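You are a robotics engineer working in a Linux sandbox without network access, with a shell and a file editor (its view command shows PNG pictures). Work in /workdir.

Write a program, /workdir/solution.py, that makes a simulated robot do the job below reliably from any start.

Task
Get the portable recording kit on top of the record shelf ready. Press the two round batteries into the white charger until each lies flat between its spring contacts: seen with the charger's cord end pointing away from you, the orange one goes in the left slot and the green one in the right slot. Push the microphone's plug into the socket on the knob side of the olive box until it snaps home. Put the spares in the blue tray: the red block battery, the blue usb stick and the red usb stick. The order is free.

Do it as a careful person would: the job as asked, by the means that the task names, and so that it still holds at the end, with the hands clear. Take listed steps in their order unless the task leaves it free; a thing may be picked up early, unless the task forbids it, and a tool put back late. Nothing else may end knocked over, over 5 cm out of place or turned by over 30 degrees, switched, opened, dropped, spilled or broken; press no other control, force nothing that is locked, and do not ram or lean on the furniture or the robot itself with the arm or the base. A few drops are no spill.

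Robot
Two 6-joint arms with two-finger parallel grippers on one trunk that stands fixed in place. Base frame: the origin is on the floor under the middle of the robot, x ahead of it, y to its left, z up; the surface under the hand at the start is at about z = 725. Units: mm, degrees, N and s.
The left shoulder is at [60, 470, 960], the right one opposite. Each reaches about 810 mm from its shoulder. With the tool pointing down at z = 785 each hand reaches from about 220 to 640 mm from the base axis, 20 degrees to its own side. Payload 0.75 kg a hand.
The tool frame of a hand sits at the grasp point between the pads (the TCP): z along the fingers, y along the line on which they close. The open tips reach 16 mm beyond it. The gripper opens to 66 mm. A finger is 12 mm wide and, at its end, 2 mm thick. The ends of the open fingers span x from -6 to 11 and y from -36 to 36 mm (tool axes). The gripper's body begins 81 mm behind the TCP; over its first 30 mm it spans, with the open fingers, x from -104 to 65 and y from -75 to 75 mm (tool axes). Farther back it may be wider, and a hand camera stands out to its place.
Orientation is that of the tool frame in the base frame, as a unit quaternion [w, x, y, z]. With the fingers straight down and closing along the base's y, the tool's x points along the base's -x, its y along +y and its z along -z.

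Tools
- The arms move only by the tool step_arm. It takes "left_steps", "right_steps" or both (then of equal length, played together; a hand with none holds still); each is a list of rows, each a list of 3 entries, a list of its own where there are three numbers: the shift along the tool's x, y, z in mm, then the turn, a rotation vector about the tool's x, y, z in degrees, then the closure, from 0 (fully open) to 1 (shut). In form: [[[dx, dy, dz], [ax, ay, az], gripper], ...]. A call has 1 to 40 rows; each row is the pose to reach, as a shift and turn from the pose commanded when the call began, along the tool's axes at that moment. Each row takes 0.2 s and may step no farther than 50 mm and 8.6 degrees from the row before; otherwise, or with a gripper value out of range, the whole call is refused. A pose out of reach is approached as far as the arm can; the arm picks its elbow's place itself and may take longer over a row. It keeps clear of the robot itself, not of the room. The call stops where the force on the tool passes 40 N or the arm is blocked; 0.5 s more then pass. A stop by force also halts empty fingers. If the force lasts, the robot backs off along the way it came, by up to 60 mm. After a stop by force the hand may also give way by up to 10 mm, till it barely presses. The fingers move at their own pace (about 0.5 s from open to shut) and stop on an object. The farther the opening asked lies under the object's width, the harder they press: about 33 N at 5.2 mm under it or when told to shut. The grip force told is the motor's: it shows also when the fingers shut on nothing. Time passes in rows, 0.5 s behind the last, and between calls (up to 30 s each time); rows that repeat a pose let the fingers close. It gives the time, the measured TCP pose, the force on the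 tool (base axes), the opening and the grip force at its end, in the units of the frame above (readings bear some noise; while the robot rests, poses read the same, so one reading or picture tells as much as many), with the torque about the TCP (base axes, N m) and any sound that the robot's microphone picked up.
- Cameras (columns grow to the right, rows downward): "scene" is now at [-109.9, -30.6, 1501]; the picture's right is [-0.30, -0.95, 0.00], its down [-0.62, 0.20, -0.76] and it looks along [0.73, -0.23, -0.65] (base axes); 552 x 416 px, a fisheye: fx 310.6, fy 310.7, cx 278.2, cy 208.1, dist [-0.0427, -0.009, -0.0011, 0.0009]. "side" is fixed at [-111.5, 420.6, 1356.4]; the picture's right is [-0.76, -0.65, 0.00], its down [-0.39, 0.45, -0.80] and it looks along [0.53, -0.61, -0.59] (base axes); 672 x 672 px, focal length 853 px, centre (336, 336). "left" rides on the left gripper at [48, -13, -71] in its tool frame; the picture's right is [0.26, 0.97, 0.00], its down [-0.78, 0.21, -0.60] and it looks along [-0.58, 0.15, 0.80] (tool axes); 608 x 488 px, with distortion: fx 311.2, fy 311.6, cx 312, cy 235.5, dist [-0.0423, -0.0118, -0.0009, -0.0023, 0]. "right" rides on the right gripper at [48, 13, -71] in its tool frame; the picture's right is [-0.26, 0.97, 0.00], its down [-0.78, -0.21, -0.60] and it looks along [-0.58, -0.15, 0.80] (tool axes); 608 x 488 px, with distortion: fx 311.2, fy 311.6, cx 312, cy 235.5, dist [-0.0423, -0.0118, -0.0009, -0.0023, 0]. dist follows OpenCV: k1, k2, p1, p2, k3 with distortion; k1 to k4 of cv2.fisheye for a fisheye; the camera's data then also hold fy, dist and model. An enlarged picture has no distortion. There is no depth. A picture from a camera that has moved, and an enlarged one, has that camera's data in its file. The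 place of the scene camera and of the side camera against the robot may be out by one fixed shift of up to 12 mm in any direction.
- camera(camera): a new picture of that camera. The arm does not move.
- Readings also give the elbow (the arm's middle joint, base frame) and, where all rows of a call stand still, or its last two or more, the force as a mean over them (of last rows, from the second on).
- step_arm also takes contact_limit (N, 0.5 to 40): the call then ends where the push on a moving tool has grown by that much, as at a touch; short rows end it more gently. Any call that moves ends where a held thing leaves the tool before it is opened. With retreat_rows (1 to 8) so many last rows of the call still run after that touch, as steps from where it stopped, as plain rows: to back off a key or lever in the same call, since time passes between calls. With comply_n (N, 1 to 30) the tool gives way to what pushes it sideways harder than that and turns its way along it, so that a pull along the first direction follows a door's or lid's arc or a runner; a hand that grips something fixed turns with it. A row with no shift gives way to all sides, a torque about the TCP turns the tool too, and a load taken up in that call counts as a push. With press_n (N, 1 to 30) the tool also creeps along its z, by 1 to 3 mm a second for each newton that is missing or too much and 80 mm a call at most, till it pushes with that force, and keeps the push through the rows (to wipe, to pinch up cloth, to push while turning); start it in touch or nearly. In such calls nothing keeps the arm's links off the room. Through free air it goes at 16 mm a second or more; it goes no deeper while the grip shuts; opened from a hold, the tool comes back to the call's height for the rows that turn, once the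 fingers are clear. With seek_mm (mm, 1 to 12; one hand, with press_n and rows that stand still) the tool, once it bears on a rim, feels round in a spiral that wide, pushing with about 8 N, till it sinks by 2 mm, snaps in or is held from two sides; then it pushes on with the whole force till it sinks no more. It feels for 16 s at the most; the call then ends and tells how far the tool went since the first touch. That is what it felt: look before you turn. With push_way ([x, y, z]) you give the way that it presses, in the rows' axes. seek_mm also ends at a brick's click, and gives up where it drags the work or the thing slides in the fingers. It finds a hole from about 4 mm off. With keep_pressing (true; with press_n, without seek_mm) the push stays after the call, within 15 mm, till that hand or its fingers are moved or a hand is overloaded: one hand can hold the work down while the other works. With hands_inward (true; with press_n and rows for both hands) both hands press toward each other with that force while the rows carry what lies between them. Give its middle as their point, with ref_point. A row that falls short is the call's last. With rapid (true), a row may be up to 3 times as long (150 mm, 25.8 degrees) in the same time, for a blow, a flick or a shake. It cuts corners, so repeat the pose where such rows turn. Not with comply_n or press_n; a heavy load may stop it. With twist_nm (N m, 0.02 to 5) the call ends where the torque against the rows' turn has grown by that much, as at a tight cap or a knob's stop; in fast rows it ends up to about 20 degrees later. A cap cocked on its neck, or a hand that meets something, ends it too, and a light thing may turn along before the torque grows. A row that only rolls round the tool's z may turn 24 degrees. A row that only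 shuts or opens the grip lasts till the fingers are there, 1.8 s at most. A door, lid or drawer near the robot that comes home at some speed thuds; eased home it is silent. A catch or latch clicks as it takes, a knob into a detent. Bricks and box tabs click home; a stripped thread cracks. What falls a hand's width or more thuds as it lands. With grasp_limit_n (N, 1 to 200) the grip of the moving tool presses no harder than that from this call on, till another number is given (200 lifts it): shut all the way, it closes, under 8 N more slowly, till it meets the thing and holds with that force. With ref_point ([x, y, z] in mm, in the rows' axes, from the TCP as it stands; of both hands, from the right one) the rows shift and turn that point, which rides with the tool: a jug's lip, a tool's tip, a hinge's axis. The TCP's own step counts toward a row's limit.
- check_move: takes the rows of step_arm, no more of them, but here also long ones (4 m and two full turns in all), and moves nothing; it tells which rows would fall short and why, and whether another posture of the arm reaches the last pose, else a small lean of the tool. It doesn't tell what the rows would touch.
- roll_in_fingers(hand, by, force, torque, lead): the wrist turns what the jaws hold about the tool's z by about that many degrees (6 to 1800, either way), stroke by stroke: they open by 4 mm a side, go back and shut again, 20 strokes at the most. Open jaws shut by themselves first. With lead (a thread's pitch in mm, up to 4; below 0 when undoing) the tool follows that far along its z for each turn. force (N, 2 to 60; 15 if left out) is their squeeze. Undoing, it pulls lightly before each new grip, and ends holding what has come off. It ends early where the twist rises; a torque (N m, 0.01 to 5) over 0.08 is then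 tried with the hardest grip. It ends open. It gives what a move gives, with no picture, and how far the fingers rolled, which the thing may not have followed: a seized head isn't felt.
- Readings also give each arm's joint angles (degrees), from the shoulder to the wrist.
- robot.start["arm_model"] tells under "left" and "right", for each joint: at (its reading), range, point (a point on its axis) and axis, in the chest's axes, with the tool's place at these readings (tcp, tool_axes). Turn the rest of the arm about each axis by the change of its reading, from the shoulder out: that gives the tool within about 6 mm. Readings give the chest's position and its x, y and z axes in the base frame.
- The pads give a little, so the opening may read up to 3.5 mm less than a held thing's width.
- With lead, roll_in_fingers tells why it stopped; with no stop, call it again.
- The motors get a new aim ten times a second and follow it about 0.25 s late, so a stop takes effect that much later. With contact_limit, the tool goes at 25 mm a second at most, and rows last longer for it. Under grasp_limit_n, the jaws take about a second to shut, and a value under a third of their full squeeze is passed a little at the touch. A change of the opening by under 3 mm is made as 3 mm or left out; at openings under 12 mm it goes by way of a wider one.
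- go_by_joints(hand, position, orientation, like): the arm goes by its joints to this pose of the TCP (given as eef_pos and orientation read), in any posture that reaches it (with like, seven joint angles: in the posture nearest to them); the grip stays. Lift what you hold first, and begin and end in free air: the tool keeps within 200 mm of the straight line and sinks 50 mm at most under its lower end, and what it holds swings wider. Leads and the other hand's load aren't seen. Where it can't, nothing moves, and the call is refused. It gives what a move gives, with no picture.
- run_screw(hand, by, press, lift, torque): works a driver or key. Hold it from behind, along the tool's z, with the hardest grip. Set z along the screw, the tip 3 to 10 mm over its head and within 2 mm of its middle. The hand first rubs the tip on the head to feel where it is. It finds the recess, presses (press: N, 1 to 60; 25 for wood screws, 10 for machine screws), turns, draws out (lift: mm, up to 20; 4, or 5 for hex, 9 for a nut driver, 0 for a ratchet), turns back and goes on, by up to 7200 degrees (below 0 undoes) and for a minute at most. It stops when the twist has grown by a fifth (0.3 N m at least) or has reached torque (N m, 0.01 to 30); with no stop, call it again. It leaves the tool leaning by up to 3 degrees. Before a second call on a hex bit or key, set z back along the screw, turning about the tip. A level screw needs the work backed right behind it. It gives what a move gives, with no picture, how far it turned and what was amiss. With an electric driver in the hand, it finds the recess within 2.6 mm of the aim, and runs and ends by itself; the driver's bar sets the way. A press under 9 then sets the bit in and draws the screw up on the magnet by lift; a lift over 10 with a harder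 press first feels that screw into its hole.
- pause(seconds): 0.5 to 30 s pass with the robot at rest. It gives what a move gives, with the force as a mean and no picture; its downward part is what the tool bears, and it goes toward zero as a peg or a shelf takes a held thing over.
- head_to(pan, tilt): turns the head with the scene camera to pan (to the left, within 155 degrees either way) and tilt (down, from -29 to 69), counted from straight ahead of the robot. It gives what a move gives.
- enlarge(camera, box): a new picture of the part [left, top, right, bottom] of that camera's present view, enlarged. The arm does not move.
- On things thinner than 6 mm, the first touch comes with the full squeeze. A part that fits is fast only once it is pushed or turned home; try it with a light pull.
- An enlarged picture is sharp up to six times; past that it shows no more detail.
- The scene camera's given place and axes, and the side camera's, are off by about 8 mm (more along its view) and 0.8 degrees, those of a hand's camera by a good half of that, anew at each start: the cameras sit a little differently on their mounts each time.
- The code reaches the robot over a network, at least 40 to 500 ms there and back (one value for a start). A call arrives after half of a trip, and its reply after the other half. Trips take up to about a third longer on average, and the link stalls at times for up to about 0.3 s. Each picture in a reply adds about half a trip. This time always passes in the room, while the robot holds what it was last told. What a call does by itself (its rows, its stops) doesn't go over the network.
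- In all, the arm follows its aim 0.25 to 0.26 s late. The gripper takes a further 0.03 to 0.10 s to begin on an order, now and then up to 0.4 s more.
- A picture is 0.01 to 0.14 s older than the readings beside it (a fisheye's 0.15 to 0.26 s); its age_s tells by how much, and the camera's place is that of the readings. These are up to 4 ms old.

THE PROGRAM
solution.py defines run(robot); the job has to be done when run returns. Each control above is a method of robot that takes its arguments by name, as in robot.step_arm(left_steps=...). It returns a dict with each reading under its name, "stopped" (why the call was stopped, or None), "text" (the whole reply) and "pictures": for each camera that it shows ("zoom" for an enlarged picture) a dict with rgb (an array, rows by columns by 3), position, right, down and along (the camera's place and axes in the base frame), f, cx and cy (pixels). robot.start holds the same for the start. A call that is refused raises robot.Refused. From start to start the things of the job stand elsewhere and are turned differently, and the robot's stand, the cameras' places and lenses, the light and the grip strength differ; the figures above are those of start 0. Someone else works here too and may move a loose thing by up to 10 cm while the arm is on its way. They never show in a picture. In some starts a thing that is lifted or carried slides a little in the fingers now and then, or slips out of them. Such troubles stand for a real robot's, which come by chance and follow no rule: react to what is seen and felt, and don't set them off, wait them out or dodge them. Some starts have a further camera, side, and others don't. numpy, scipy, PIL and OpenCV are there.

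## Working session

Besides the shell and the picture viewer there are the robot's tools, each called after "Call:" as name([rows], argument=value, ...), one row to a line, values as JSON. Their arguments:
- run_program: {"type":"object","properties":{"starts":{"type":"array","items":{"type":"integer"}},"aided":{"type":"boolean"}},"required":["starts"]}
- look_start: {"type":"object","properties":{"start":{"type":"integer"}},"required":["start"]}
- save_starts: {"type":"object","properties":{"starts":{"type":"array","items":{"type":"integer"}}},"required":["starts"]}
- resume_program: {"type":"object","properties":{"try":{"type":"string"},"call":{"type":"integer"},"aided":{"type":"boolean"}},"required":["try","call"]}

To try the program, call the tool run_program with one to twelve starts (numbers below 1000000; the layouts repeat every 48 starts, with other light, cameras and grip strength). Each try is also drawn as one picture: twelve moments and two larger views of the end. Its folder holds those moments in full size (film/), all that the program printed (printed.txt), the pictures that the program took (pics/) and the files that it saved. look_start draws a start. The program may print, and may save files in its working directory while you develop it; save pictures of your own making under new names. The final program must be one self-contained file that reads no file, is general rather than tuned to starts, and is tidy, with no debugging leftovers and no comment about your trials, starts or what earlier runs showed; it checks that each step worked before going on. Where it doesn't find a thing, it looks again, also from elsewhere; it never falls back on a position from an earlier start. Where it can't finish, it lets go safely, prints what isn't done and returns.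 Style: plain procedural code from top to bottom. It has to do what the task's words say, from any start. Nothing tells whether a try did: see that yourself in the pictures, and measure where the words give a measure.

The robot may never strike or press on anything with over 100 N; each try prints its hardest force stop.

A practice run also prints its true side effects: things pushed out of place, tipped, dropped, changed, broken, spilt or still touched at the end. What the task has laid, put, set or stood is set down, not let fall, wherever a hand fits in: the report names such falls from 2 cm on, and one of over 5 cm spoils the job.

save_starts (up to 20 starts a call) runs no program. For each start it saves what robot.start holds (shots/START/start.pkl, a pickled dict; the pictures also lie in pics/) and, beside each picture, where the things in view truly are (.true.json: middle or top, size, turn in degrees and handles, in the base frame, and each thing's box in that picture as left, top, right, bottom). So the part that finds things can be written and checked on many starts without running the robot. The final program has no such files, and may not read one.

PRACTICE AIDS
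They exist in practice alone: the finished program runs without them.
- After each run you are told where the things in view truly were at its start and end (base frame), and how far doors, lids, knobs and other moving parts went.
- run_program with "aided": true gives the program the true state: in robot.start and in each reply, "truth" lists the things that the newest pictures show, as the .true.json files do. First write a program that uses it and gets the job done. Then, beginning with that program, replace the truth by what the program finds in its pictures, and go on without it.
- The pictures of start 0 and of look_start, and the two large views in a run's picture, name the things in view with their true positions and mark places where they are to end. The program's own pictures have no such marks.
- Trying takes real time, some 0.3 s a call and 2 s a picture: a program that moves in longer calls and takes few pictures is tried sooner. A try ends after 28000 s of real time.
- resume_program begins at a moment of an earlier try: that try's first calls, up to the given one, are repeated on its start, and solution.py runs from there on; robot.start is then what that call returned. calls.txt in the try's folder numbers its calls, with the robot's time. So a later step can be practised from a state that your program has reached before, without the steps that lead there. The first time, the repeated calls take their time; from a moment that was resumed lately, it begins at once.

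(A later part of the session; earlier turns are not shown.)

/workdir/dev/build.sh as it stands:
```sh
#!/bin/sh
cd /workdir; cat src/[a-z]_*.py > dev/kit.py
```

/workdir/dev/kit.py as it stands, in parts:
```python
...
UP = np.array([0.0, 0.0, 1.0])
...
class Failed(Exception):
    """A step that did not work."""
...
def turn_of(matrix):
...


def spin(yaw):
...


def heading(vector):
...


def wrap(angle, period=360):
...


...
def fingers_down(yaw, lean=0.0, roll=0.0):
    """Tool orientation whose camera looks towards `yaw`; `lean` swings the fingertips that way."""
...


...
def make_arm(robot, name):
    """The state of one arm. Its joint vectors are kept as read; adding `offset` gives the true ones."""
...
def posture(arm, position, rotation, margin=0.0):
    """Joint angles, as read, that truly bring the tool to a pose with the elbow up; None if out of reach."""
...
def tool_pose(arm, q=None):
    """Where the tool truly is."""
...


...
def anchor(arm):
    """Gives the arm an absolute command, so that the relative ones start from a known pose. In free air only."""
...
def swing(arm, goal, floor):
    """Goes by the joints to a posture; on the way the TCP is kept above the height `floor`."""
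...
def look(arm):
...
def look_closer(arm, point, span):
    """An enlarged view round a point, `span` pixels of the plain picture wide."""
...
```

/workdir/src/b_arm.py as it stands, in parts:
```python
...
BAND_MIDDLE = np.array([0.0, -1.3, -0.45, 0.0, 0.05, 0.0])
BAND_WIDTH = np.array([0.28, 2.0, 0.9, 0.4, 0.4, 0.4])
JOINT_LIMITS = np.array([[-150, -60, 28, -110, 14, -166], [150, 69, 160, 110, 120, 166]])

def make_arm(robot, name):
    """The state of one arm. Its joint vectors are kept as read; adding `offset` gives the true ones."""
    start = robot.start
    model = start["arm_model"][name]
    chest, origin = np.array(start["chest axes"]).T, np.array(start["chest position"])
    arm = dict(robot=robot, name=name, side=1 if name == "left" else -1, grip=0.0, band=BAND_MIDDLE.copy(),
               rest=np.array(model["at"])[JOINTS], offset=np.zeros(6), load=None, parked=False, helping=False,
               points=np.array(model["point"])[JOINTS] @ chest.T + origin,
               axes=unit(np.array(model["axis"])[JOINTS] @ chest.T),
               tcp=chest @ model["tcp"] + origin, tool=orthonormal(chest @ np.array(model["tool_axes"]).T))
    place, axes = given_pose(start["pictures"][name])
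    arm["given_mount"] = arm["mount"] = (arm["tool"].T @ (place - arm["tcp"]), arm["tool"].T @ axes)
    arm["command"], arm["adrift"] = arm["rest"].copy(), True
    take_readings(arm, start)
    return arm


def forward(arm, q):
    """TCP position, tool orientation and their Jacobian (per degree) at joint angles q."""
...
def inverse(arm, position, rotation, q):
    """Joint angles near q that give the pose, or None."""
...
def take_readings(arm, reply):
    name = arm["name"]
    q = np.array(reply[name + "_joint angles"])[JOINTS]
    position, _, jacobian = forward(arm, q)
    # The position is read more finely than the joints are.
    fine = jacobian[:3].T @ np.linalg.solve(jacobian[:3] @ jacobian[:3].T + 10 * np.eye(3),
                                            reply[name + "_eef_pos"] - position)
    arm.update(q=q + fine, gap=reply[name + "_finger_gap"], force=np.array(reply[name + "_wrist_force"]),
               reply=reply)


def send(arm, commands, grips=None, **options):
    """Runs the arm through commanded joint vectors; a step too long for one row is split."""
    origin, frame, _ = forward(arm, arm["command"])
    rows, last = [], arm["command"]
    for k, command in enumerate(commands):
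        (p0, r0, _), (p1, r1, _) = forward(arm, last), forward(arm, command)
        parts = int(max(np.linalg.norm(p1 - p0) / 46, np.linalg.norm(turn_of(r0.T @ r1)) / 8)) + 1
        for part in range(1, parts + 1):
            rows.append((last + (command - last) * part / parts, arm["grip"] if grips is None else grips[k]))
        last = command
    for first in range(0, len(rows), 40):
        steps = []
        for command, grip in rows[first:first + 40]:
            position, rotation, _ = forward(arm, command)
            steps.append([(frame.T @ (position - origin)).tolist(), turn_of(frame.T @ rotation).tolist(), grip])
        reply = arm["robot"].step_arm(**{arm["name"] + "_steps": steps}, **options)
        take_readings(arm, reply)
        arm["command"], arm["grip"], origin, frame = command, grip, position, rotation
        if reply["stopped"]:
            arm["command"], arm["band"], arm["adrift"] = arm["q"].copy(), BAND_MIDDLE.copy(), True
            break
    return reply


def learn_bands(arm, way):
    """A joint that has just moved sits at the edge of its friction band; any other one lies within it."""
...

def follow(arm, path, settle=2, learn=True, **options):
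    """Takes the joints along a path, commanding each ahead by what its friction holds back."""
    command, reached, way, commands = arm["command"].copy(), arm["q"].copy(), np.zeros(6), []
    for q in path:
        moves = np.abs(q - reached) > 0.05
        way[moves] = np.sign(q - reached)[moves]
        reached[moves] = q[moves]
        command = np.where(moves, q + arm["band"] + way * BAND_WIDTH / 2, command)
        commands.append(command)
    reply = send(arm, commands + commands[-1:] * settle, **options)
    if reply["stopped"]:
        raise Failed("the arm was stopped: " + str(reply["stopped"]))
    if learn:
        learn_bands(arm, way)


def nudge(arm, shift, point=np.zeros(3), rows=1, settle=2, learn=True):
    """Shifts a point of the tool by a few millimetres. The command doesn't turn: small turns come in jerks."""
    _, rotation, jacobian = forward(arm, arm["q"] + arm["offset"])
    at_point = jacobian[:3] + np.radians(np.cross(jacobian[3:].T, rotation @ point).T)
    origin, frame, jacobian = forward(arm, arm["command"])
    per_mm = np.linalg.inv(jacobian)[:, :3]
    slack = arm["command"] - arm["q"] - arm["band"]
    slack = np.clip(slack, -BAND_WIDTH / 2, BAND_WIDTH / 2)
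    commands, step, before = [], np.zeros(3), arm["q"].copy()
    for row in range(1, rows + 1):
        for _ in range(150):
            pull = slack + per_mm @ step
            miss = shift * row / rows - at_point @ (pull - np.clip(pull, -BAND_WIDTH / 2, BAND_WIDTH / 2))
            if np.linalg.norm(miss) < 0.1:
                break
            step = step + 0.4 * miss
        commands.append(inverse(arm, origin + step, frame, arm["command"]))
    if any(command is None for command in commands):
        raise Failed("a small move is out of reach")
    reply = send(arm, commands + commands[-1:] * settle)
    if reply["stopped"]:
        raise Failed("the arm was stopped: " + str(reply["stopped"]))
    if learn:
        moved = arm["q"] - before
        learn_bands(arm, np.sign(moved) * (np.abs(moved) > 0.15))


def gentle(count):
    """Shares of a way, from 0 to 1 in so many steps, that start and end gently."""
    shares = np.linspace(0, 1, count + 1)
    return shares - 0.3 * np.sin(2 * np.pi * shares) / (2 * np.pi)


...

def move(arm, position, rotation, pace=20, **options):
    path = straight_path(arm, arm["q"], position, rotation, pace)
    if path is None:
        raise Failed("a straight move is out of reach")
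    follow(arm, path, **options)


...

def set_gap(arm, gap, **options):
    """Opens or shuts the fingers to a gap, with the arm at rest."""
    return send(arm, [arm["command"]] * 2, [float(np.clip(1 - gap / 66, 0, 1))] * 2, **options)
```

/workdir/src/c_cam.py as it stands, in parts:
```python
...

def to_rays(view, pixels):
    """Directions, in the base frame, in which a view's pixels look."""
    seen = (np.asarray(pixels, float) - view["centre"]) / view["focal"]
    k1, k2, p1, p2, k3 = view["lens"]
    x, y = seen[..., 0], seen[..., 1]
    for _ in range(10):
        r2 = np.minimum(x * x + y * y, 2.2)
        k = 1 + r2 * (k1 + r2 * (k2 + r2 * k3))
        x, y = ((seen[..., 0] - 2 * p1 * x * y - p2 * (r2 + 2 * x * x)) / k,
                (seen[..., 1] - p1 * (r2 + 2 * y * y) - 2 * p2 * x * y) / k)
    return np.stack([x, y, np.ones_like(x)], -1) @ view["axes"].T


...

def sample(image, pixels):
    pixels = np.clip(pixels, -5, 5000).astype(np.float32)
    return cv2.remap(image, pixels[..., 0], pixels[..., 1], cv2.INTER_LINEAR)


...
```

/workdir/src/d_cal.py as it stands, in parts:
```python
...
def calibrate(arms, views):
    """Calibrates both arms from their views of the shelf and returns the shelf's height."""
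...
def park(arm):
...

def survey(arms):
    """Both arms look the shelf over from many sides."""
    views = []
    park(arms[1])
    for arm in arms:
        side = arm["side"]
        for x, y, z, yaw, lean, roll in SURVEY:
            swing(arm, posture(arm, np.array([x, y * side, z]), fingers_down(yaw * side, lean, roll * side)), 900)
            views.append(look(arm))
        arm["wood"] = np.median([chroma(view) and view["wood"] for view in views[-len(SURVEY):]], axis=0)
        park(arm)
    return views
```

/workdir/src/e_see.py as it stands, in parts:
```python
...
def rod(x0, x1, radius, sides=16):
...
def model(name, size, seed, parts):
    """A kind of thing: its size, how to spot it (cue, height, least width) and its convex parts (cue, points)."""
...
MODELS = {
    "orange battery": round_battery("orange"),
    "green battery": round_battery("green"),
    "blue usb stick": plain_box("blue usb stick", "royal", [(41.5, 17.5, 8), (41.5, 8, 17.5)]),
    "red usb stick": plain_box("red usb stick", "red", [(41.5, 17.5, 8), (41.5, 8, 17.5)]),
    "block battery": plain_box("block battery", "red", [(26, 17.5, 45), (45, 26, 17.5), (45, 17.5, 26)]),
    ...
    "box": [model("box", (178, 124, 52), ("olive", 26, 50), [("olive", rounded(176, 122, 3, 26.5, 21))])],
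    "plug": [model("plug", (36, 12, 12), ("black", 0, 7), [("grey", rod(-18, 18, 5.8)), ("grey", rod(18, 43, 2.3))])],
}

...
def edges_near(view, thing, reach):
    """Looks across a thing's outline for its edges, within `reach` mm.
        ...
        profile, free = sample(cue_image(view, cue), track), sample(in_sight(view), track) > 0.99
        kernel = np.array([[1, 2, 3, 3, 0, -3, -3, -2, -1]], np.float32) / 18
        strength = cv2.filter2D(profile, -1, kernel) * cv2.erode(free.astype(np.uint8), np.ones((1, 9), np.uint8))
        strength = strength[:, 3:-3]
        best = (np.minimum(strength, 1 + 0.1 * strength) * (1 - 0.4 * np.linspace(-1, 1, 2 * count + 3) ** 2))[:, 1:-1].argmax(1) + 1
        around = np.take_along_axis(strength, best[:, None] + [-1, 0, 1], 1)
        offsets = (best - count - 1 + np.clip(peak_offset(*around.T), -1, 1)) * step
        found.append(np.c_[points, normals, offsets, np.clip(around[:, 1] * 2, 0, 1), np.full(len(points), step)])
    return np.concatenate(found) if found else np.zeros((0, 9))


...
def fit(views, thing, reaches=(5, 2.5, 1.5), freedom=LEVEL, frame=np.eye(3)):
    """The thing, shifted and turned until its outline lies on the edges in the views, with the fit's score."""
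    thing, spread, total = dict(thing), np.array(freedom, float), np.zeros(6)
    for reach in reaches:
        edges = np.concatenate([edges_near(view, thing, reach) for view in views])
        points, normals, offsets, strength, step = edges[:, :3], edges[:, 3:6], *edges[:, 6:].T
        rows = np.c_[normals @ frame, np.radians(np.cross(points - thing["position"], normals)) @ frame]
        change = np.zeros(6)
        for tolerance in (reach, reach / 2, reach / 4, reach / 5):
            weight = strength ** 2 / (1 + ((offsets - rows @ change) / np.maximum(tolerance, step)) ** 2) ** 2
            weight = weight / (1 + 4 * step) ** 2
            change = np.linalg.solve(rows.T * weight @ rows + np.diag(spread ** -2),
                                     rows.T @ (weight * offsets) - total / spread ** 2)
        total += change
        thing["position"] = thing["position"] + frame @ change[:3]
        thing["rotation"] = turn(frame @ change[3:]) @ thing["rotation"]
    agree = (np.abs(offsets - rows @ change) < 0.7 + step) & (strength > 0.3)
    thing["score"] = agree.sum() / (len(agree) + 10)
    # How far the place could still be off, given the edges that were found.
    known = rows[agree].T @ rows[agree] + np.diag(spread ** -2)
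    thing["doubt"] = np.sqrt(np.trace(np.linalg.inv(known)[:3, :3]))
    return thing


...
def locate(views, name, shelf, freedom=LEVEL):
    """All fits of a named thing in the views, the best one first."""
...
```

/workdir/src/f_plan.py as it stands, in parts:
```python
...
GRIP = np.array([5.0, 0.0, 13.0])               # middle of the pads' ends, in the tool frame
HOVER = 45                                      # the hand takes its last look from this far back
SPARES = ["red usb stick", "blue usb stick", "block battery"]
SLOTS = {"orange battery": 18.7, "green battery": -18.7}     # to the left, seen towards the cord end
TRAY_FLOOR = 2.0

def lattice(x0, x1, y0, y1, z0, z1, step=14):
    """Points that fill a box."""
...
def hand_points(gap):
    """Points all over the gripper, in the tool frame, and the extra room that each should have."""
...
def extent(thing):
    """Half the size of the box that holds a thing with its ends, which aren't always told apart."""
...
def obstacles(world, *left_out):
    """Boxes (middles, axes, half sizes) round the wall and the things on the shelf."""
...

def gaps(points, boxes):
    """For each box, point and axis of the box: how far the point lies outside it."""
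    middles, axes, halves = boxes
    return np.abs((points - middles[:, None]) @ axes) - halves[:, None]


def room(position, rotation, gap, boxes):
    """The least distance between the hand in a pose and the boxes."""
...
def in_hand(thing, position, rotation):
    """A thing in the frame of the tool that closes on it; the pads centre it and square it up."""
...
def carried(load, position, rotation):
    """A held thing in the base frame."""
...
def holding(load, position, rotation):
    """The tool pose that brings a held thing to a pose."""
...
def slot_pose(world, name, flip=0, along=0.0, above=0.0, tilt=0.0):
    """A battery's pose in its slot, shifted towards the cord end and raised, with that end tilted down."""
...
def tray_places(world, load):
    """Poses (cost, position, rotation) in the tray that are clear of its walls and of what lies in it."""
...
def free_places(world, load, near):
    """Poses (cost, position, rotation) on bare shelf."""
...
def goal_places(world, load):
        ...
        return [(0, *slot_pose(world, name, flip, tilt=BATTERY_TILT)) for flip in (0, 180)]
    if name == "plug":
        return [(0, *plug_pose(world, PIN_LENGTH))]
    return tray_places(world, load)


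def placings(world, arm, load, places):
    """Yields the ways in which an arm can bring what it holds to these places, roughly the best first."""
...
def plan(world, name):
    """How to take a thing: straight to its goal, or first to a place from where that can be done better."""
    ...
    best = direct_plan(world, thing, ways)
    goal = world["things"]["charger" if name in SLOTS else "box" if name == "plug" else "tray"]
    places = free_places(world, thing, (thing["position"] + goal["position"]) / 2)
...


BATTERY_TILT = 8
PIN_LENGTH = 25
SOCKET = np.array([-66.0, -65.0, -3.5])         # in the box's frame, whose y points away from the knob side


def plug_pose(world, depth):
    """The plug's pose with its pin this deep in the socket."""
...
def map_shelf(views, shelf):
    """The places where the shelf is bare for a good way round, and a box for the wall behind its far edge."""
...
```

```bash
cd /workdir && python3 - <<'E'
import re
def sub(path,old,new,count=1):
    s=open(path).read(); assert old in s,(path,old); open(path,'w').write(s.replace(old,new,count))
b='src/b_arm.py'
sub(b,'''load=None, parked=False, helping=False,''','''load=None, parked=False, sounds="",''')
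sub(b,'''JOINT_LIMITS =''','''GIVE = 0.38                                    # degrees by which a joint gives under one N m
JOINT_LIMITS =''')
sub(b,'''    arm.update(q=q + fine, gap=reply[name + "_finger_gap"], force=np.array(reply[name + "_wrist_force"]),
               reply=reply)
''','''    arm.update(q=q + fine, gap=reply[name + "_finger_gap"], sounds=arm["sounds"] + str(reply.get("heard") or ""))
''')
sub(b,'''def nudge(arm''','''def point_jacobian(arm, point):
    """How a point of the tool frame moves with each joint, in mm per degree."""
    _, rotation, jacobian = forward(arm, arm["q"] + arm["offset"])
    return jacobian[:3] + np.radians(np.cross(jacobian[3:].T, rotation @ point).T)


def nudge(arm''')
sub(b,'''    _, rotation, jacobian = forward(arm, arm["q"] + arm["offset"])
    at_point = jacobian[:3] + np.radians(np.cross(jacobian[3:].T, rotation @ point).T)
    origin, frame, jacobian = forward(arm, arm["command"])
''','''    at_point = point_jacobian(arm, point)
    origin, frame, jacobian = forward(arm, arm["command"])
''')
s=open(b).read()
i=s.index('def nudge(');j=s.index('def gentle(')
s=s[:i]+'''def nudge(arm, shift, point, learn=True):
    """Shifts a point of the tool by a few millimetres. The command doesn't turn: small turns come in jerks."""
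    at_point = point_jacobian(arm, point)
    origin, frame, jacobian = forward(arm, arm["command"])
    per_mm = np.linalg.inv(jacobian)[:, :3]
    slack = np.clip(arm["command"] - arm["q"] - arm["band"], -BAND_WIDTH / 2, BAND_WIDTH / 2)
    step, before = np.zeros(3), arm["q"].copy()
    for _ in range(150):
        pull = slack + per_mm @ step
        miss = shift - at_point @ (pull - np.clip(pull, -BAND_WIDTH / 2, BAND_WIDTH / 2))
        if np.linalg.norm(miss) < 0.1:
            break
        step = step + 0.4 * miss
    command = inverse(arm, origin + step, frame, arm["command"])
    if command is None:
        raise Failed("a small move is out of reach")
    reply = send(arm, [command] * 3)
    if reply["stopped"]:
        raise Failed("the arm was stopped: " + str(reply["stopped"]))
    if learn:
        moved = arm["q"] - before
        learn_bands(arm, np.sign(moved) * (np.abs(moved) > 0.15))


def relax(arm):
    """Takes the push off whatever the hand touches."""
    arm["band"] = BAND_MIDDLE.copy()
    send(arm, [arm["q"] + BAND_MIDDLE] * 3)


def bear(arm, point, force):
    """Pushes for a moment with a point of the tool. Each joint takes its share, so that the push goes straight."""
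    lead = GIVE * np.degrees(point_jacobian(arm, point).T @ force) / 1000
    send(arm, [arm["command"] + lead * share for share in (0.3, 0.6, 0.85, 1, 1, 1)])
    relax(arm)


'''+s[j:]
s=s.replace('''def send(arm, commands, grips=None, **options):''','''def send(arm, commands):''')
s=s.replace('''        for part in range(1, parts + 1):
            rows.append((last + (command - last) * part / parts, arm["grip"] if grips is None else grips[k]))
''','''        rows += [last + (command - last) * part / parts for part in range(1, parts + 1)]
''').replace("for k, command in enumerate(commands):","for command in commands:")
s=s.replace("for command, grip in rows[first:first + 40]:","for command in rows[first:first + 40]:")
s=s.replace("turn_of(frame.T @ rotation).tolist(), grip])","turn_of(frame.T @ rotation).tolist(), arm[\"grip\"]])")
s=s.replace('''steps}, **options)''','''steps})''').replace('''arm["command"], arm["grip"], origin, frame = command, grip, position, rotation''','''arm["command"], origin, frame = command, position, rotation''')
s=s.replace("def follow(arm, path, settle=2, learn=True, **options):","def follow(arm, path, learn=True):").replace("commands + commands[-1:] * settle, **options)","commands + commands[-1:] * 2)")
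s=s.replace("def move(arm, position, rotation, pace=20, **options):","def move(arm, position, rotation, pace, learn=True):").replace("follow(arm, path, **options)","follow(arm, path, learn)")
i=s.index('def set_gap(')
s=s[:i]+'''def set_gap(arm, gap):
    """Opens or shuts the fingers to a gap, with the arm at rest."""
    grip = float(np.clip(1 - gap / 66, 0, 1))
    if grip != arm["grip"]:
        arm["grip"] = grip
        send(arm, [arm["command"]] * 2)


'''
open(b,'w').write(s)

c='src/c_cam.py'
s=open(c).read();i=s.index('def to_rays(');j=s.index('def sample(');s=s[:i]+s[j:];open(c,'w').write(s)
sub('src/e_see.py','''[("grey", rod(-18, 18, 5.8)), ("grey", rod(18, 43, 2.3))])],
}''','''[("grey", rod(-18, 17, 5.9)), ("grey", rod(20, 43.5, 2.8))])],
}
SOCKET_MODEL = model("socket", (2, 12, 12), None, [("darker", rod(0, 0, 3)), ("lighter", rod(0, 1.8, 5.9, 6))])''')
sub('src/e_see.py','''np.concatenate([edges_near(view, thing, reach) for view in views])''','''np.concatenate([np.zeros((0, 9))] + [edges for view in views for edges in edges_near(view, thing, reach)])''')
sub('src/e_see.py','''    return np.concatenate(found) if found else np.zeros((0, 9))''','''    return found''')
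f='src/f_plan.py'
sub(f,'TRAY_FLOOR = 2.0','''GOALS = {**dict.fromkeys(SLOTS, "charger"), **dict.fromkeys(SPARES, "tray"), "plug": "box"}
TRAY_FLOOR = 4.0
BATTERY_TILT = 8
PIN_LENGTH = 25
SOCKET = np.array([-65.0, -63.0, -3.5])         # in the box's frame, whose y points away from the knob side''')
sub(f,'''BATTERY_TILT = 8
PIN_LENGTH = 25
SOCKET = np.array([-66.0, -65.0, -3.5])         # in the box's frame, whose y points away from the knob side


''','')
sub(f,'''world["things"]["charger" if name in SLOTS else "box" if name == "plug" else "tray"]''','''world["things"][GOALS[name]]''')
E
grep -n "LEVEL = \|def identify" src/*.py; cat dev/t21.py
```

```text
src/e_see.py:166:LEVEL = (30, 30, 0.01, 0.01, 0.01, 40)            # freedom of a thing that rests on the shelf: mm and degrees
src/g_act.py:110:def identify(world, views, name, levels=(0,)):
from show import *
import json,glob,time
class R: pass
def world_of(s):
    r=R();r.start=pickle.load(open(f'/workdir/shots/{s}/start.pkl','rb'))
    arms=[make_arm(r,n) for n in('left','right')]
    tr={}
    for f in glob.glob(f'/workdir/shots/{s}/pics/*.true.json'):
        d=json.load(open(f));d=d if isinstance(d,list) else d['things']
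        for t in d:
            if 'centre' in t: tr[(t['name'],tuple(t['centre']))]=t
    tr=list(tr.values());things={}
    for name in MODELS:
        L=sorted(true_of(tr,name),key=lambda t:t['centre'][0])
        t=L[-1] if name in('red usb stick','green battery') else L[0]
        off={'blue usb stick':90,'red usb stick':90,'plug':90,'charger':90}.get(name,0)
        k=MODELS[name][0]
        things[name]=dict(k,position=np.r_[t['centre'][:2],725+k['size'][2]/2],rotation=spin(t['yaw']+off))
    o=things['charger']['position']-[430,-50,0]
    bare=np.zeros((450,250),np.uint8);bare[100:400,int((90+o[0])/2):int((330+o[0])/2)]=1
    return dict(arms=arms,things=things,shelf=725.,bare=bare,wall=(np.array([628+o[0]+110,0,725]),np.eye(3),(100,900,900)))
def describe(p):
    R=p['rotation'];return '%s cost %.0f yaw %.0f lean %.0f gap %.0f %s'%(p['arm']['name'][0],p['cost'],heading(np.cross(R[:,1],UP)),-np.degrees(np.arcsin(R[2,0])),p['gap'],'' if p['relay'] is None else 'RELAY '+str(p['relay'][1][:2].round()))
if __name__=='__main__':
  for s in range(int(sys.argv[1]),int(sys.argv[2])):
    w=world_of(s);t0=time.time();out=[]
    for name in list(SLOTS)+SPARES:
        for k in range(2):
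            p=plan(w,name)
            if p is None: out.append(name[:3]+' NONE');break
            out.append(name[:3]+' '+describe(p))
            if p['relay'] is not None: w['things'][name]=dict(w['things'][name],position=p['relay'][1],rotation=p['relay'][2]);continue
            way=next(placings(w,p['arm'],p['load'],goal_places(w,p['load'])))
            w['things'][name]=dict(w['things'][name],position=way['position'],rotation=way['rotation']);break
    w['things']['box']['position']+=[66,0,0];p=plan(w,'plug');out.append('plug '+(describe(p) if p else 'NONE'))
    print(s,'%.0fs'%(time.time()-t0),' | '.join(out).replace('cost ','c').replace('yaw ','y').replace('lean ','l').replace('gap ','g'),flush=True)
```

```bash
cd /workdir && cat > src/g_act.py <<'E'
# ---------------------------------------------------------------- moving about

def at(arm, point):
    """Where a point of the tool frame is."""
    position, rotation = tool_pose(arm)
    return position + rotation @ point


def home_in(arm, point, goal, tolerance, tries):
    """Brings a point of the tool frame to a place, in small steps."""
    for _ in range(tries):
        miss = goal - at(arm, point)
        if np.linalg.norm(miss) < tolerance:
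            break
        nudge(arm, 0.8 * miss, point)


def detour(world, arm, q, boxes):
    """How far the hand and its load must go up, and back from the wall, to pass safely in a posture."""
    position, rotation = tool_pose(arm, q)
    points = hand_points(arm["gap"])[0]
    if arm["load"]:
        corners = lattice(-1, 1, -1, 1, -1, 1, 1.5) * extent(arm["load"])
        points = np.r_[points, corners @ arm["load"]["rotation"].T + arm["load"]["position"]]
    points = points @ rotation.T + position
    outside = gaps(points, boxes)
    tops = boxes[0][:, 2] + (np.abs(boxes[1][:, 2]) * boxes[2]).sum(1)
    ground = np.where(outside[1:, :, :2].max(2) < 20, tops[1:, None], 0).max(0, initial=world["shelf"] + 14)
    return max(0, (ground + 16 - points[:, 2]).max()), max(0, 6 - outside[0, :, 0].min())


def travel(world, arm, position, rotation):
    """Goes to a pose, low over the shelf but clear of the things on it. The other arm makes way first."""
    goal = posture(arm, position, rotation)
    if goal is None:
        raise Failed("a pose is out of reach")
    for other in world["arms"]:
        if other is not arm and not other["parked"]:
            withdraw(world, other)
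    if arm["adrift"]:
        anchor(arm)
    arm["parked"], start, origin = False, arm["q"], tool_pose(arm)[0]
    boxes = obstacles(world, arm["load"]["name"] if arm["load"] else None)
    count = int(max(np.linalg.norm(position - origin) / 22, np.abs(goal - start).max() / 5)) + 3
    postures = [start + (goal - start) * share for share in gentle(count)]
    poses = [tool_pose(arm, q) for q in postures]
    needs = np.array([detour(world, arm, q, boxes) for q in postures])
    heights = np.array([pose[0][2] for pose in poses])
    # The way goes no lower than the straight line, and rises and sinks gradually.
    lifts = np.maximum(needs[:, 0], np.interp(gentle(count), [0, 1], [origin[2], position[2]]) - heights)
    slope = 8 * np.abs(np.subtract.outer(range(count + 1), range(count + 1)))
    lifts, backs = (np.maximum(need - slope, 0).max(1) for need in (lifts, needs[:, 1]))
    path = [start]
    for q, (point, facing), lift, back in zip(postures, poses, lifts, backs):
        shifted = inverse(arm, point + lift * UP - back * world["wall"][1][:, 0], facing, q + arm["offset"])
        raised = q + lift / forward(arm, q)[2][2, 1] * np.array([0, 1, 0, 0, -1, 0])
        path.append(raised if shifted is None or np.abs(shifted - q).max() > 30 else shifted - arm["offset"])
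    rise, sink = (np.linspace(a, b, int(np.abs(b - a).max() / 1.5) + 2)[1:] for a, b in (path[:2], (path[-1], goal)))
    follow(arm, list(rise) + path[2:] + list(sink))


def withdraw(world, arm):
    """Takes an empty hand up and out of the way."""
    if tool_pose(arm)[0][2] < world["shelf"] + 120:
        travel(world, arm, np.array([330.0, 330 * arm["side"], world["shelf"] + 200]), fingers_down(-20 * arm["side"]))
    park(arm)


def viewpoint(world, arm, target, height, yaw, slant):
    """A tool pose from which the camera sees a place over the fingers, or None. It looks `slant` off the vertical."""
    rotation = fingers_down(yaw, slant - 18)
    camera = target + height * (UP - np.tan(np.radians(slant)) * spin(yaw)[:, 0])
    position = camera - rotation @ arm["mount"][0]
    if posture(arm, position, rotation, 2) is None or room(position, rotation, 66, obstacles(world)) < 10:
        return None
    return position, rotation


def look_over(world, arm, target, count, height=200, sides=(0, 45, -45, 80, -80)):
    """Up to so many views of a place, from different sides."""
    views, bearing = [], heading(target - arm["points"][1])
    for side in sides:
        poses = (viewpoint(world, arm, target, height, bearing + side, slant) for slant in (15, 25, 35, 45))
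        pose = next((pose for pose in poses if pose), None)
        if pose and len(views) < count:
            travel(world, arm, *pose)
            if not arm["load"]:
                set_gap(arm, 66)
            views.append(look(arm))
    return views


def nearest_arm(world, position):
    return min(world["arms"], key=lambda arm: np.linalg.norm(position - arm["points"][1]))


# ---------------------------------------------------------------- keeping track of things

def convincing(thing):
    least = 0.45 if thing["name"] in SPARES or thing["name"] in SLOTS else 0.33
    return thing["score"] > least and thing["doubt"] < 1


def note(world, thing):
    world["things"][thing["name"]] = thing
    world["unsure"].discard(thing["name"])


def settled(world, views, thing):
    """A small thing that turns up within the tray lies on the tray's floor."""
    tray = world["things"].get("tray")
    if tray and thing["name"] in GOALS and np.all(np.abs(within(tray, thing["position"]))[:2] < [60, 38]):
        height = world["shelf"] + TRAY_FLOOR + thing["size"][2] / 2
        if thing["position"][2] < height - 1:
            return fit(views, dict(thing, position=np.r_[thing["position"][:2], height]))
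    return thing


def mistaken(world, thing):
    """Whether a fit lies on another thing of the same colour, which fits there about as well."""
    return any(other["name"] != thing["name"] and other["seed"][0] == thing["seed"][0]
               and other["name"] not in world["unsure"] and other["score"] > thing["score"] - 0.15
               and np.linalg.norm((other["position"] - thing["position"])[:2]) < 14
               for other in world["things"].values())


def identify(world, views, name, raised=False):
    """Looks for a thing anywhere in some views, on the shelf or raised on others; tells whether it was found."""
    fits = []
    for level in (4, 12, 24, 52) if raised else (0,):
        fits += locate(views, name, world["shelf"] + level, LOOSE if raised else LEVEL)
    fits = [settled(world, views, thing) for thing in fits if thing["score"] > 0.25]
    fits = [thing for thing in fits if convincing(thing) and not mistaken(world, thing)]
    if fits:
        thing = max(fits, key=lambda thing: thing["score"])
        if name == "box" and thing["rotation"][0, 1] < 0:         # its outline is the same both ways round
            thing["rotation"] = thing["rotation"] @ spin(180)
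        note(world, thing)
    return bool(fits)


def confirm(world, views, name):
    """Refines a thing's pose if the views show it near its known place, and tells whether they do."""
    fits = [fit(views, world["things"][name], reaches) for reaches in ((4, 2.5, 1.5), (10, 7, 4, 2.5, 1.5))]
    thing = max(fits, key=lambda thing: thing["score"])
    if convincing(thing):
        note(world, thing)
    return convincing(thing)


def search(world, name, arm=None):
    """Looks for a thing round its last known place, and then all over the shelf."""
    old, views = world["things"].get(name), []
    world["unsure"].add(name)
    if old:
        arm = arm or nearest_arm(world, old["position"])
        target = np.r_[old["position"][:2], world["shelf"] + old["size"][2] / 2]
        views = look_over(world, arm, target, 3, 135 if arm["load"] else 200)
        if views and (confirm(world, views, name) or identify(world, views, name)):
            return
        if arm["load"]:
            raise Failed(f"the {name} was not seen")
        if views and name in GOALS and identify(world, views, name, raised=True):
            return
    for arm in world["arms"]:
        for back, aside in ((380, 50), (380, 280), (200, 170)):
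            target = np.array([world["wall"][0][0] - back, aside * arm["side"], world["shelf"]])
            views += look_over(world, arm, target, 1, 260)
    if not (identify(world, views, name) or name in GOALS and identify(world, views, name, raised=True)):
        raise Failed(f"the {name} was not found")


def still_held(world, arm):
    """Whether the hand has its load. One that has slipped out is noted as lying somewhere below."""
    load = arm["load"]
    if load and arm["gap"] < load["width"] - 4.5:
        thing, arm["load"] = carried(load, *tool_pose(arm)), None
        thing["position"][2] = world["shelf"] + thing["size"][2] / 2
        world["things"][load["name"]] = dict(thing, rotation=spin(heading(thing["rotation"][:, 0])))
        world["unsure"].add(load["name"])
    return arm["load"] is not None


def check_load(world, arm, views):
    """Makes sure that the hand still holds its load, and measures how it lies between the fingers."""
    load = arm["load"]
    if not still_held(world, arm):
        raise Failed(f"the {load['name']} slipped out of the hand")
    position, rotation = tool_pose(arm)
    freedom = (3, 0.3, 2, 1 + load["skew"], 8, 1 + load["skew"])
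    fits = [fit(views, carried(load, position, rotation), reaches + (2.5, 1.5, 1), freedom, rotation)
            for reaches in ((4,), (10, 7, 4))]
    thing = fits[int(fits[1]["score"] > fits[0]["score"] + 0.05)]
    if thing["score"] > 0.3:
        arm["load"] = dict(thing, position=(thing["position"] - position) @ rotation,
                           rotation=rotation.T @ thing["rotation"])


# ---------------------------------------------------------------- taking and setting down

def backed_off(position, rotation):
    return position - HOVER * rotation[:, 2], rotation


def grip(world, name, way):
    """Closes on a thing by a planned grasp. Tells False if a last look shows the thing to lie elsewhere."""
    arm, before = way["arm"], world["things"][name]
    travel(world, arm, *backed_off(way["position"], way["rotation"]))
    set_gap(arm, way["gap"])
    views = [look(arm)]
    if not (confirm(world, views, name) or identify(world, views, name)):
        raise Failed(f"the {name} is not where it was")
    thing = world["things"][name]
    swivel = wrap(heading(thing["rotation"][:, 0]) - heading(before["rotation"][:, 0]))
    if np.linalg.norm(thing["position"] - before["position"]) > 6 or abs(swivel) > 8:
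        return False
    rotation = spin(swivel) @ way["rotation"]
    position = thing["position"] + spin(swivel) @ (way["position"] - before["position"])
    move(arm, position + 7 * UP, rotation, pace=9)
    home_in(arm, GRIP, position + rotation @ GRIP + 4 * UP, 1.5, 5)
    home_in(arm, GRIP, position + rotation @ GRIP, 0.9, 3)
    set_gap(arm, 0)
    load = in_hand(thing, *tool_pose(arm))
    if not -4 < arm["gap"] - load["width"] < 2.5 + load["skew"] / 2:
        set_gap(arm, max(way["gap"], arm["gap"] + 6))
        raise Failed(f"the fingers didn't close properly on the {name}")
    arm["load"] = load
    return True


def lift(arm, height=22):
    position, rotation = tool_pose(arm)
    move(arm, position + height * UP, rotation, pace=6, learn=False)


def approach(world, arm, places, target):
    """Carries the load to just before the best of its places, and looks at both the load and the target there."""
    for _ in range(4):
        way = next(placings(world, arm, arm["load"], places()), None)
        if way is None:
            raise Failed(f"the {arm['load']['name']} can't be brought to its place")
        travel(world, arm, way["pose"][0] - 25 * way["pose"][1][:, 2] + 8 * UP, way["pose"][1])
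        views = [look(arm)]
        check_load(world, arm, views)
        if target is None:
            return way["position"], way["rotation"]
        before = world["things"][target]
        if not confirm(world, views, target):
            search(world, target, arm)
        elif np.linalg.norm(world["things"][target]["position"] - before["position"]) < 8:
            after = world["things"][target]
            swivel = after["rotation"] @ before["rotation"].T
            return after["position"] + swivel @ (way["position"] - before["position"]), swivel @ way["rotation"]
    raise Failed(f"the {target} was not seen well from above")


def let_go(world, arm):
    """Opens the fingers a little and draws them off the load."""
    relax(arm)
    position, rotation = tool_pose(arm)
    if arm["load"]:
        world["things"][arm["load"]["name"]], arm["load"] = carried(arm["load"], position, rotation), None
    set_gap(arm, arm["gap"] + 8)
    move(arm, *backed_off(position, rotation), pace=7, learn=False)


def set_down(world, arm, places, target=None):
    """Sets the load down on the shelf or in the tray, and looks where it lies."""
    position, rotation = approach(world, arm, places, target)
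    load = arm["load"]
    move(arm, *holding(load, position + 8 * UP, rotation), pace=8)
    home_in(arm, load["position"], position + 4 * UP, 1.5, 3)
    home_in(arm, load["position"], position - 0.8 * UP, 1.2, 2)
    let_go(world, arm)
    world["things"][load["name"]].update(position=position, rotation=rotation)
    if not confirm(world, [look(arm)], load["name"]):
        search(world, load["name"])


def in_tray(world, name):
    thing, tray = world["things"][name], world["things"]["tray"]
    reach = np.abs(tray["rotation"].T @ thing["rotation"]) @ thing["size"] / 2
    return np.all(np.abs(within(tray, thing["position"]))[:2] + reach[:2] < [64.5, 42])


# ---------------------------------------------------------------- the batteries

def seat_battery(world, arm):
    """Lowers the battery into its slot, its end first against the contact at the cord end, and presses it flat."""
    name = arm["load"]["name"]
    _, rotation = approach(world, arm, lambda: goal_places(world, arm["load"]), "charger")
    load = arm["load"]
    move(arm, *holding(load, slot_pose(world, name, along=-2, above=18)[0], rotation), pace=6)
    for along, above, tolerance, tries in ((-2, 15, 1.0, 5), (-1.5, 9, 1.0, 3), (2.5, 5.5, 1.0, 2), (2, -1, 1.5, 2)):
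        home_in(arm, load["position"], slot_pose(world, name, along=along, above=above)[0], tolerance, tries)
    bear(arm, load["position"], -6 * UP)
    let_go(world, arm)
    views = [look(arm)]
    views += look_over(world, arm, slot_pose(world, name)[0], 1, 130)
    if not (confirm(world, views, "charger") and check_battery(world, views, name)):
        raise Failed(f"the {name} was not seen on the charger")


def check_battery(world, views, name):
    """Measures how a battery lies in its slot, and tells whether the views show it there at all."""
    old = world["things"][name]
    flip = 0 if old["rotation"][:, 0] @ world["things"]["charger"]["rotation"][:, 0] > 0 else 180
    position, rotation = slot_pose(world, name, flip)
    sleeve = dict(old, position=position, rotation=rotation, parts=old["parts"][:1])
    flat = fit(views, sleeve, (3, 2, 1.5), (2, 2, 0.3, 0.01, 0.5, 2), rotation)
    free = fit(views, sleeve, (8, 5, 2.5, 1.5), (10, 10, 10, 0.01, 20, 20), rotation)
    thing = free if free["score"] > flat["score"] + 0.08 else flat
    if thing["score"] > 0.4:
        note(world, dict(thing, parts=old["parts"]))
    return thing["score"] > 0.4


def in_slot(world, name):
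    thing = world["things"][name]
    position, rotation = slot_pose(world, name)
    along, aside, above = (thing["position"] - position) @ rotation
    return abs(along) < 3.5 and abs(aside) < 3 and -4 < above < 2.2 and abs(thing["rotation"][2, 0]) < 0.08


E
cat > src/h_plug.py <<'E'
# ---------------------------------------------------------------- the plug

NOSE = np.array([18.0, 0.0, 0.0])               # front of the plug's body, in its own frame


def box_is_backed(world):
    box = world["things"]["box"]
    return "backed" in world and abs(within(box, world["backed"])[1]) < 8


def back_the_box(world, arm):
    """Slides the light box back until the wall holds it, so that it can take the push of the plug."""
    tip = np.array([0.0, 0.0, 16.0])
    search(world, "box", arm)
    box = world["things"]["box"]
    world.setdefault("home", box["position"])
    way = box["rotation"][:, 1]
    rotation = fingers_down(heading(way), 30)
    start = box["position"] + box["rotation"] @ [5, -64, 6] - rotation @ tip
    set_gap(arm, 0)
    travel(world, arm, start - 35 * way + 15 * UP, rotation)
    move(arm, start - 10 * way, rotation, pace=8)
    home_in(arm, tip, start - 8 * way + rotation @ tip, 1.5, 3)
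    to_edge = max(0, int(gaps(box["position"][None], obstacles(world))[0, 0, 0]) - 76)
    move(arm, start + to_edge * way, rotation, pace=4, learn=False)
    reached = [(tool_pose(arm)[0] - start) @ way]
    for distance in range(to_edge + 4, to_edge + 60, 4):
        move(arm, start + distance * way, rotation, pace=99, learn=False)
        reached.append((tool_pose(arm)[0] - start) @ way)
        if distance - reached[-1] > 9 and reached[-1] - reached[-3:][0] < 2.5:
            break
    else:
        raise Failed("no wall was felt behind the box")
    relax(arm)
    move(arm, tool_pose(arm)[0] - 35 * way + 15 * UP, rotation, pace=8, learn=False)
    world["things"]["box"] = dict(box, position=box["position"] + reached[-1] * way)
    search(world, "box", arm)
    world["backed"] = world["things"]["box"]["position"]


def aim_plug(world, arm):
    """Holds the plug before the socket, a little to one side, and measures both through the fingers' gap."""
    position, rotation = holding(arm["load"], *plug_pose(world, -18))
    move(arm, position + rotation[:, 1] * 3 * np.sign(arm["mount"][0][1]), rotation, pace=6, learn=False)
    box, (_, facing) = world["things"]["box"], plug_pose(world, 0)
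    mouth = box["position"] + box["rotation"] @ SOCKET
    views = [look(arm), look_closer(arm, plug_pose(world, 0)[0] + facing @ NOSE, 150)]
    check_load(world, arm, views)
    fits = [fit(views[1:], dict(SOCKET_MODEL, position=mouth + facing @ [ahead, aside, 0], rotation=facing),
                (4, 2.5, 1.5, 1, 0.6), (5, 5, 0.01, 0.01, 0.01, 0.01), facing)
            for ahead in (0, -7, 7) for aside in (0, -4, 4)]
    socket = max(fits, key=lambda thing: thing["score"])
    if socket["score"] < 0.45:
        raise Failed("the socket was not seen")
    box["position"] = box["position"] + socket["position"] - mouth


def push_plug(world, arm, raised):
    """Guides the pin into the socket until the box stands firm, and pushes. Tells whether the plug snapped home."""
    load, (position, rotation) = arm["load"], plug_pose(world, 0)
    position, way, arm["sounds"] = position + raised * UP, rotation[:, 0], ""
    nose, line = load["position"] + load["rotation"] @ NOSE, position + rotation @ NOSE
    move(arm, *holding(load, position - 8 * way, rotation), pace=4)
    for depth in (-4, 4, 12, 18):
        home_in(arm, nose, line + depth * way, 1.0, 3)
    depths = []
    while len(depths) < 3 or depths[-1] - depths[-3] > 1.2 or depths[-1] < PIN_LENGTH - 6:
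        depths.append((at(arm, nose) - line) @ way)
        if depths[-1] > PIN_LENGTH + 14 or len(depths) > 14:
            world.pop("backed")
            raise Failed("the box doesn't stand firm")
        nudge(arm, 0.7 * (line + (depths[-1] + 3) * way - at(arm, nose)), nose, learn=False)
    bear(arm, nose, 21 * way - 3.5 * UP)
    return "snap" in arm["sounds"]


def plug_in(world, arm):
    """Pushes the held plug home. Its height shows least well in the pictures, so further pushes vary that."""
    position, rotation = plug_pose(world, -32)
    travel(world, arm, *holding(arm["load"], position + 10 * UP, rotation))
    for raised in (0, 0, 2.5, -2.5, 5):
        aim_plug(world, arm)
        if push_plug(world, arm, raised):
            world["snapped"] = True
            return
    raise Failed("the plug didn't snap home")


def draw_box_back(world, arm):
    """Draws the box to its own place by the plug, which also tries the plug's hold."""
    box, (position, rotation) = world["things"]["box"], tool_pose(arm)
    way = box["rotation"][:, 1]
    move(arm, position + (within(box, world["home"])[1] - 4) * way, rotation, pace=4, learn=False)
    box["position"] = box["position"] + (tool_pose(arm)[0] - position) * [1, 1, 0]
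    let_go(world, arm)
    check_plug(world, look_over(world, arm, (box["position"] + plug_pose(world, 0)[0]) / 2, 2))


def check_plug(world, views):
    """Finds the box in the views, and makes sure that the plug sits in its socket."""
    if not (confirm(world, views, "box") or identify(world, views, "box")):
        search(world, "box")
    position, rotation = plug_pose(world, PIN_LENGTH)
    body = dict(world["things"]["plug"], position=position, rotation=rotation)
    plug = fit(views, dict(body, parts=body["parts"][:1]), (6, 4, 2.5, 1.5), (5, 5, 1, 0.01, 2, 5), rotation)
    note(world, dict(plug, parts=body["parts"]))
    if plug["score"] < 0.25 and identify(world, views, "plug"):
        world["snapped"] = False


def plugged(world):
    return world["snapped"] and np.linalg.norm(world["things"]["box"]["position"] - world["home"]) < 30


E
cat > src/i_run.py <<'E'
# ---------------------------------------------------------------- the job

def get_bearings(world):
    """Calibrates the arms and finds the things."""
    views = survey(world["arms"], 0)
    try:
        world["shelf"] = calibrate(world["arms"], views)
    except Failed as trouble:
        print(trouble)
        views = survey(world["arms"], np.array([25, -50, -10]))
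        world["shelf"] = calibrate(world["arms"], views)
    for view in views:
        view["wood"] = view["arm"]["wood"]
    world["bare"], world["wall"] = map_shelf(views, world["shelf"])
    for name in MODELS:
        identify(world, views, name)


def is_done(world, name):
    if world["unsure"] & {name, GOALS[name]}:
        return False
    return in_slot(world, name) if name in SLOTS else in_tray(world, name) if name in SPARES else plugged(world)


def next_move(world, names):
    """The first of these things that can be taken well, else the least awkward one. The plug waits for the others.

    A thing whose place is in doubt comes first, with no plan.
    """
    for name in names:
        if world["unsure"] & {name, GOALS[name]}:
            return name, None
    options = []
    for rank, name in enumerate(names):
        way = plan(world, name) if name != "plug" or not options else None
        if way:
            options.append((way["cost"] + 6 * rank - 15 * (name == SPARES[0]), rank, name, way))
            if options[-1][0] < 24:
                break
    return min(options)[2:] if options else (names[0], None)


def find_again(world, name):
    """Looks for a thing and for its goal."""
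    if not world["unsure"] & {name, GOALS[name]}:
        raise Failed(f"there is no way to take the {name}")
    if GOALS[name] in world["unsure"]:
        search(world, GOALS[name])
    if name == "plug" and world["snapped"]:
        check_plug(world, look_over(world, nearest_arm(world, world["home"]), plug_pose(world, PIN_LENGTH)[0], 2))
    elif name in world["unsure"]:
        search(world, name)


def bring(world, name, way):
    """Takes one thing and brings it to its goal, or to a place from where that can be done."""
    arm = way["arm"]
    if name == "plug" and not world["snapped"] and not box_is_backed(world):
        back_the_box(world, arm)
    elif not grip(world, name, way):
        print(f"the {name} has been moved")
    elif name == "plug" and world["snapped"]:
        draw_box_back(world, arm)
    else:
        lift(arm)
        if way["relay"]:
            set_down(world, arm, lambda: [way["relay"]])
        elif name in SLOTS:
            seat_battery(world, arm)
        elif name in SPARES:
            set_down(world, arm, lambda: tray_places(world, arm["load"]), "tray")
        else:
            plug_in(world, arm)
            draw_box_back(world, arm)


def put_aside(world, arm):
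    """Sets the load down on bare shelf nearby."""
    lift(arm, 10)
    if arm["load"]["name"] == "plug":
        position, rotation = tool_pose(arm)
        move(arm, position - 45 * world["things"]["box"]["rotation"][:, 1], rotation, pace=8, learn=False)
    load, here = arm["load"], carried(arm["load"], *tool_pose(arm))
    set_down(world, arm, lambda: [(cost + np.linalg.norm(turn_of(rotation @ here["rotation"].T)) / 10, point, rotation)
                                  for cost, point, rotation in free_places(world, load, here["position"])])


def lower(world, arm):
    """Lowers the load until it rests on whatever is below."""
    position, rotation = tool_pose(arm)
    above = at(arm, arm["load"]["position"])[2] - arm["load"]["size"][2] / 2 - world["shelf"]
    for depth in np.arange(4, above + 4, 4):
        move(arm, position - depth * UP, rotation, pace=99, learn=False)
        if tool_pose(arm)[0][2] > position[2] - depth + 9:
            break


def recover(world):
    """After a step has gone wrong: frees the hands without letting anything fall, and takes them off the shelf."""
    for arm in world["arms"]:
        if arm["parked"]:
            continue
        attempt(world, relax, arm)
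        for way_out in (put_aside, lower):
            if still_held(world, arm) and not (arm["load"]["name"] == "plug" and world["snapped"]):
                attempt(world, way_out, world, arm)
        if arm["load"] or tool_pose(arm)[0][2] < world["shelf"] + 45:
            attempt(world, let_go, world, arm)


def attempt(world, step, *arguments):
    """Runs a step and tells whether it worked."""
    try:
        step(*arguments)
    except (Failed, world["robot"].Refused) as trouble:
        print(trouble)
        return False
    return True


def review(world):
    """Looks once more at what has been put into the charger and the tray."""
    for goal in ("charger", "tray"):
        names = [name for name in GOALS if GOALS[name] == goal and is_done(world, name)]
        if names:
            place = world["things"][goal]["position"]
            views = look_over(world, nearest_arm(world, place), place, 2, 160)
            world["unsure"].update(names + [goal])
            if confirm(world, views, goal):
                for name in names:
                    (check_battery if name in SLOTS else confirm)(world, views, name)


def work(world, tries):
    """Goes on until each thing is at its goal or has used up its tries."""
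    while names := [name for name in GOALS if tries[name] and not is_done(world, name)]:
        name, way = next_move(world, names)
        tries[name] -= 1
        if not (attempt(world, bring, world, name, way) if way else attempt(world, find_again, world, name)):
            tries[name] = max(0, tries[name] - 1)
            recover(world)
            world["unsure"].update([name, GOALS[name]] if name == "plug" else [name])


def run(robot):
    arms = [make_arm(robot, name) for name in ("left", "right")]
    world = dict(robot=robot, arms=arms, things={}, unsure=set(MODELS), snapped=False)
    if attempt(world, get_bearings, world):
        tries = dict.fromkeys(GOALS, 16)
        work(world, tries)
        attempt(world, review, world)
        work(world, tries)
        for arm in sorted(arms, key=lambda arm: arm["parked"]):
            if not arm["parked"]:
                attempt(world, withdraw, world, arm)
    undone = [f"the {name} is not in the {goal}" for name, goal in GOALS.items() if not is_done(world, name)]
    print("Not done: " + "; ".join(undone) if undone else "The recording kit is ready.")
E
python3 - <<'E'
def sub(path,old,new,count=1):
    s=open(path).read(); assert old in s,(path,old); open(path,'w').write(s.replace(old,new,count))
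import os;os.chdir('/workdir')
sub('src/e_see.py','''LEVEL = (30, 30, 0.01, 0.01, 0.01, 40)            # freedom of a thing that rests on the shelf: mm and degrees
''','''# How freely a fit may shift and turn a thing: one that rests level, and one that lies on something else.
LEVEL = (30, 30, 0.01, 0.01, 0.01, 40)
LOOSE = (30, 30, 6, 1, 10, 40)
''')
sub('src/f_plan.py','''def gaps(points, boxes):''','''def within(thing, point):
    """A point in a thing's own frame."""
    return (point - thing["position"]) @ thing["rotation"]


def gaps(points, boxes):''')
sub('src/d_cal.py','def survey(arms):','def survey(arms, shift):')
sub('src/d_cal.py','''            swing(arm, posture(arm, np.array([x, y * side, z]), fingers_down(yaw * side, lean, roll * side)), 900)
''','''            position = (np.array([x, y, z]) + shift) * [1, side, 1]
            swing(arm, posture(arm, position, fingers_down(yaw * side, lean, roll * side)), 900)
''')
sub('src/f_plan.py','''    if name == "plug":
        return [(0, *plug_pose(world, PIN_LENGTH))]''','''    if name == "plug":
        return [(0, *plug_pose(world, PIN_LENGTH))]''')
E
sh dev/build.sh; python3 -c "
import sys;sys.path.insert(0,'dev');import kit"
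```

```text
(no output)
```

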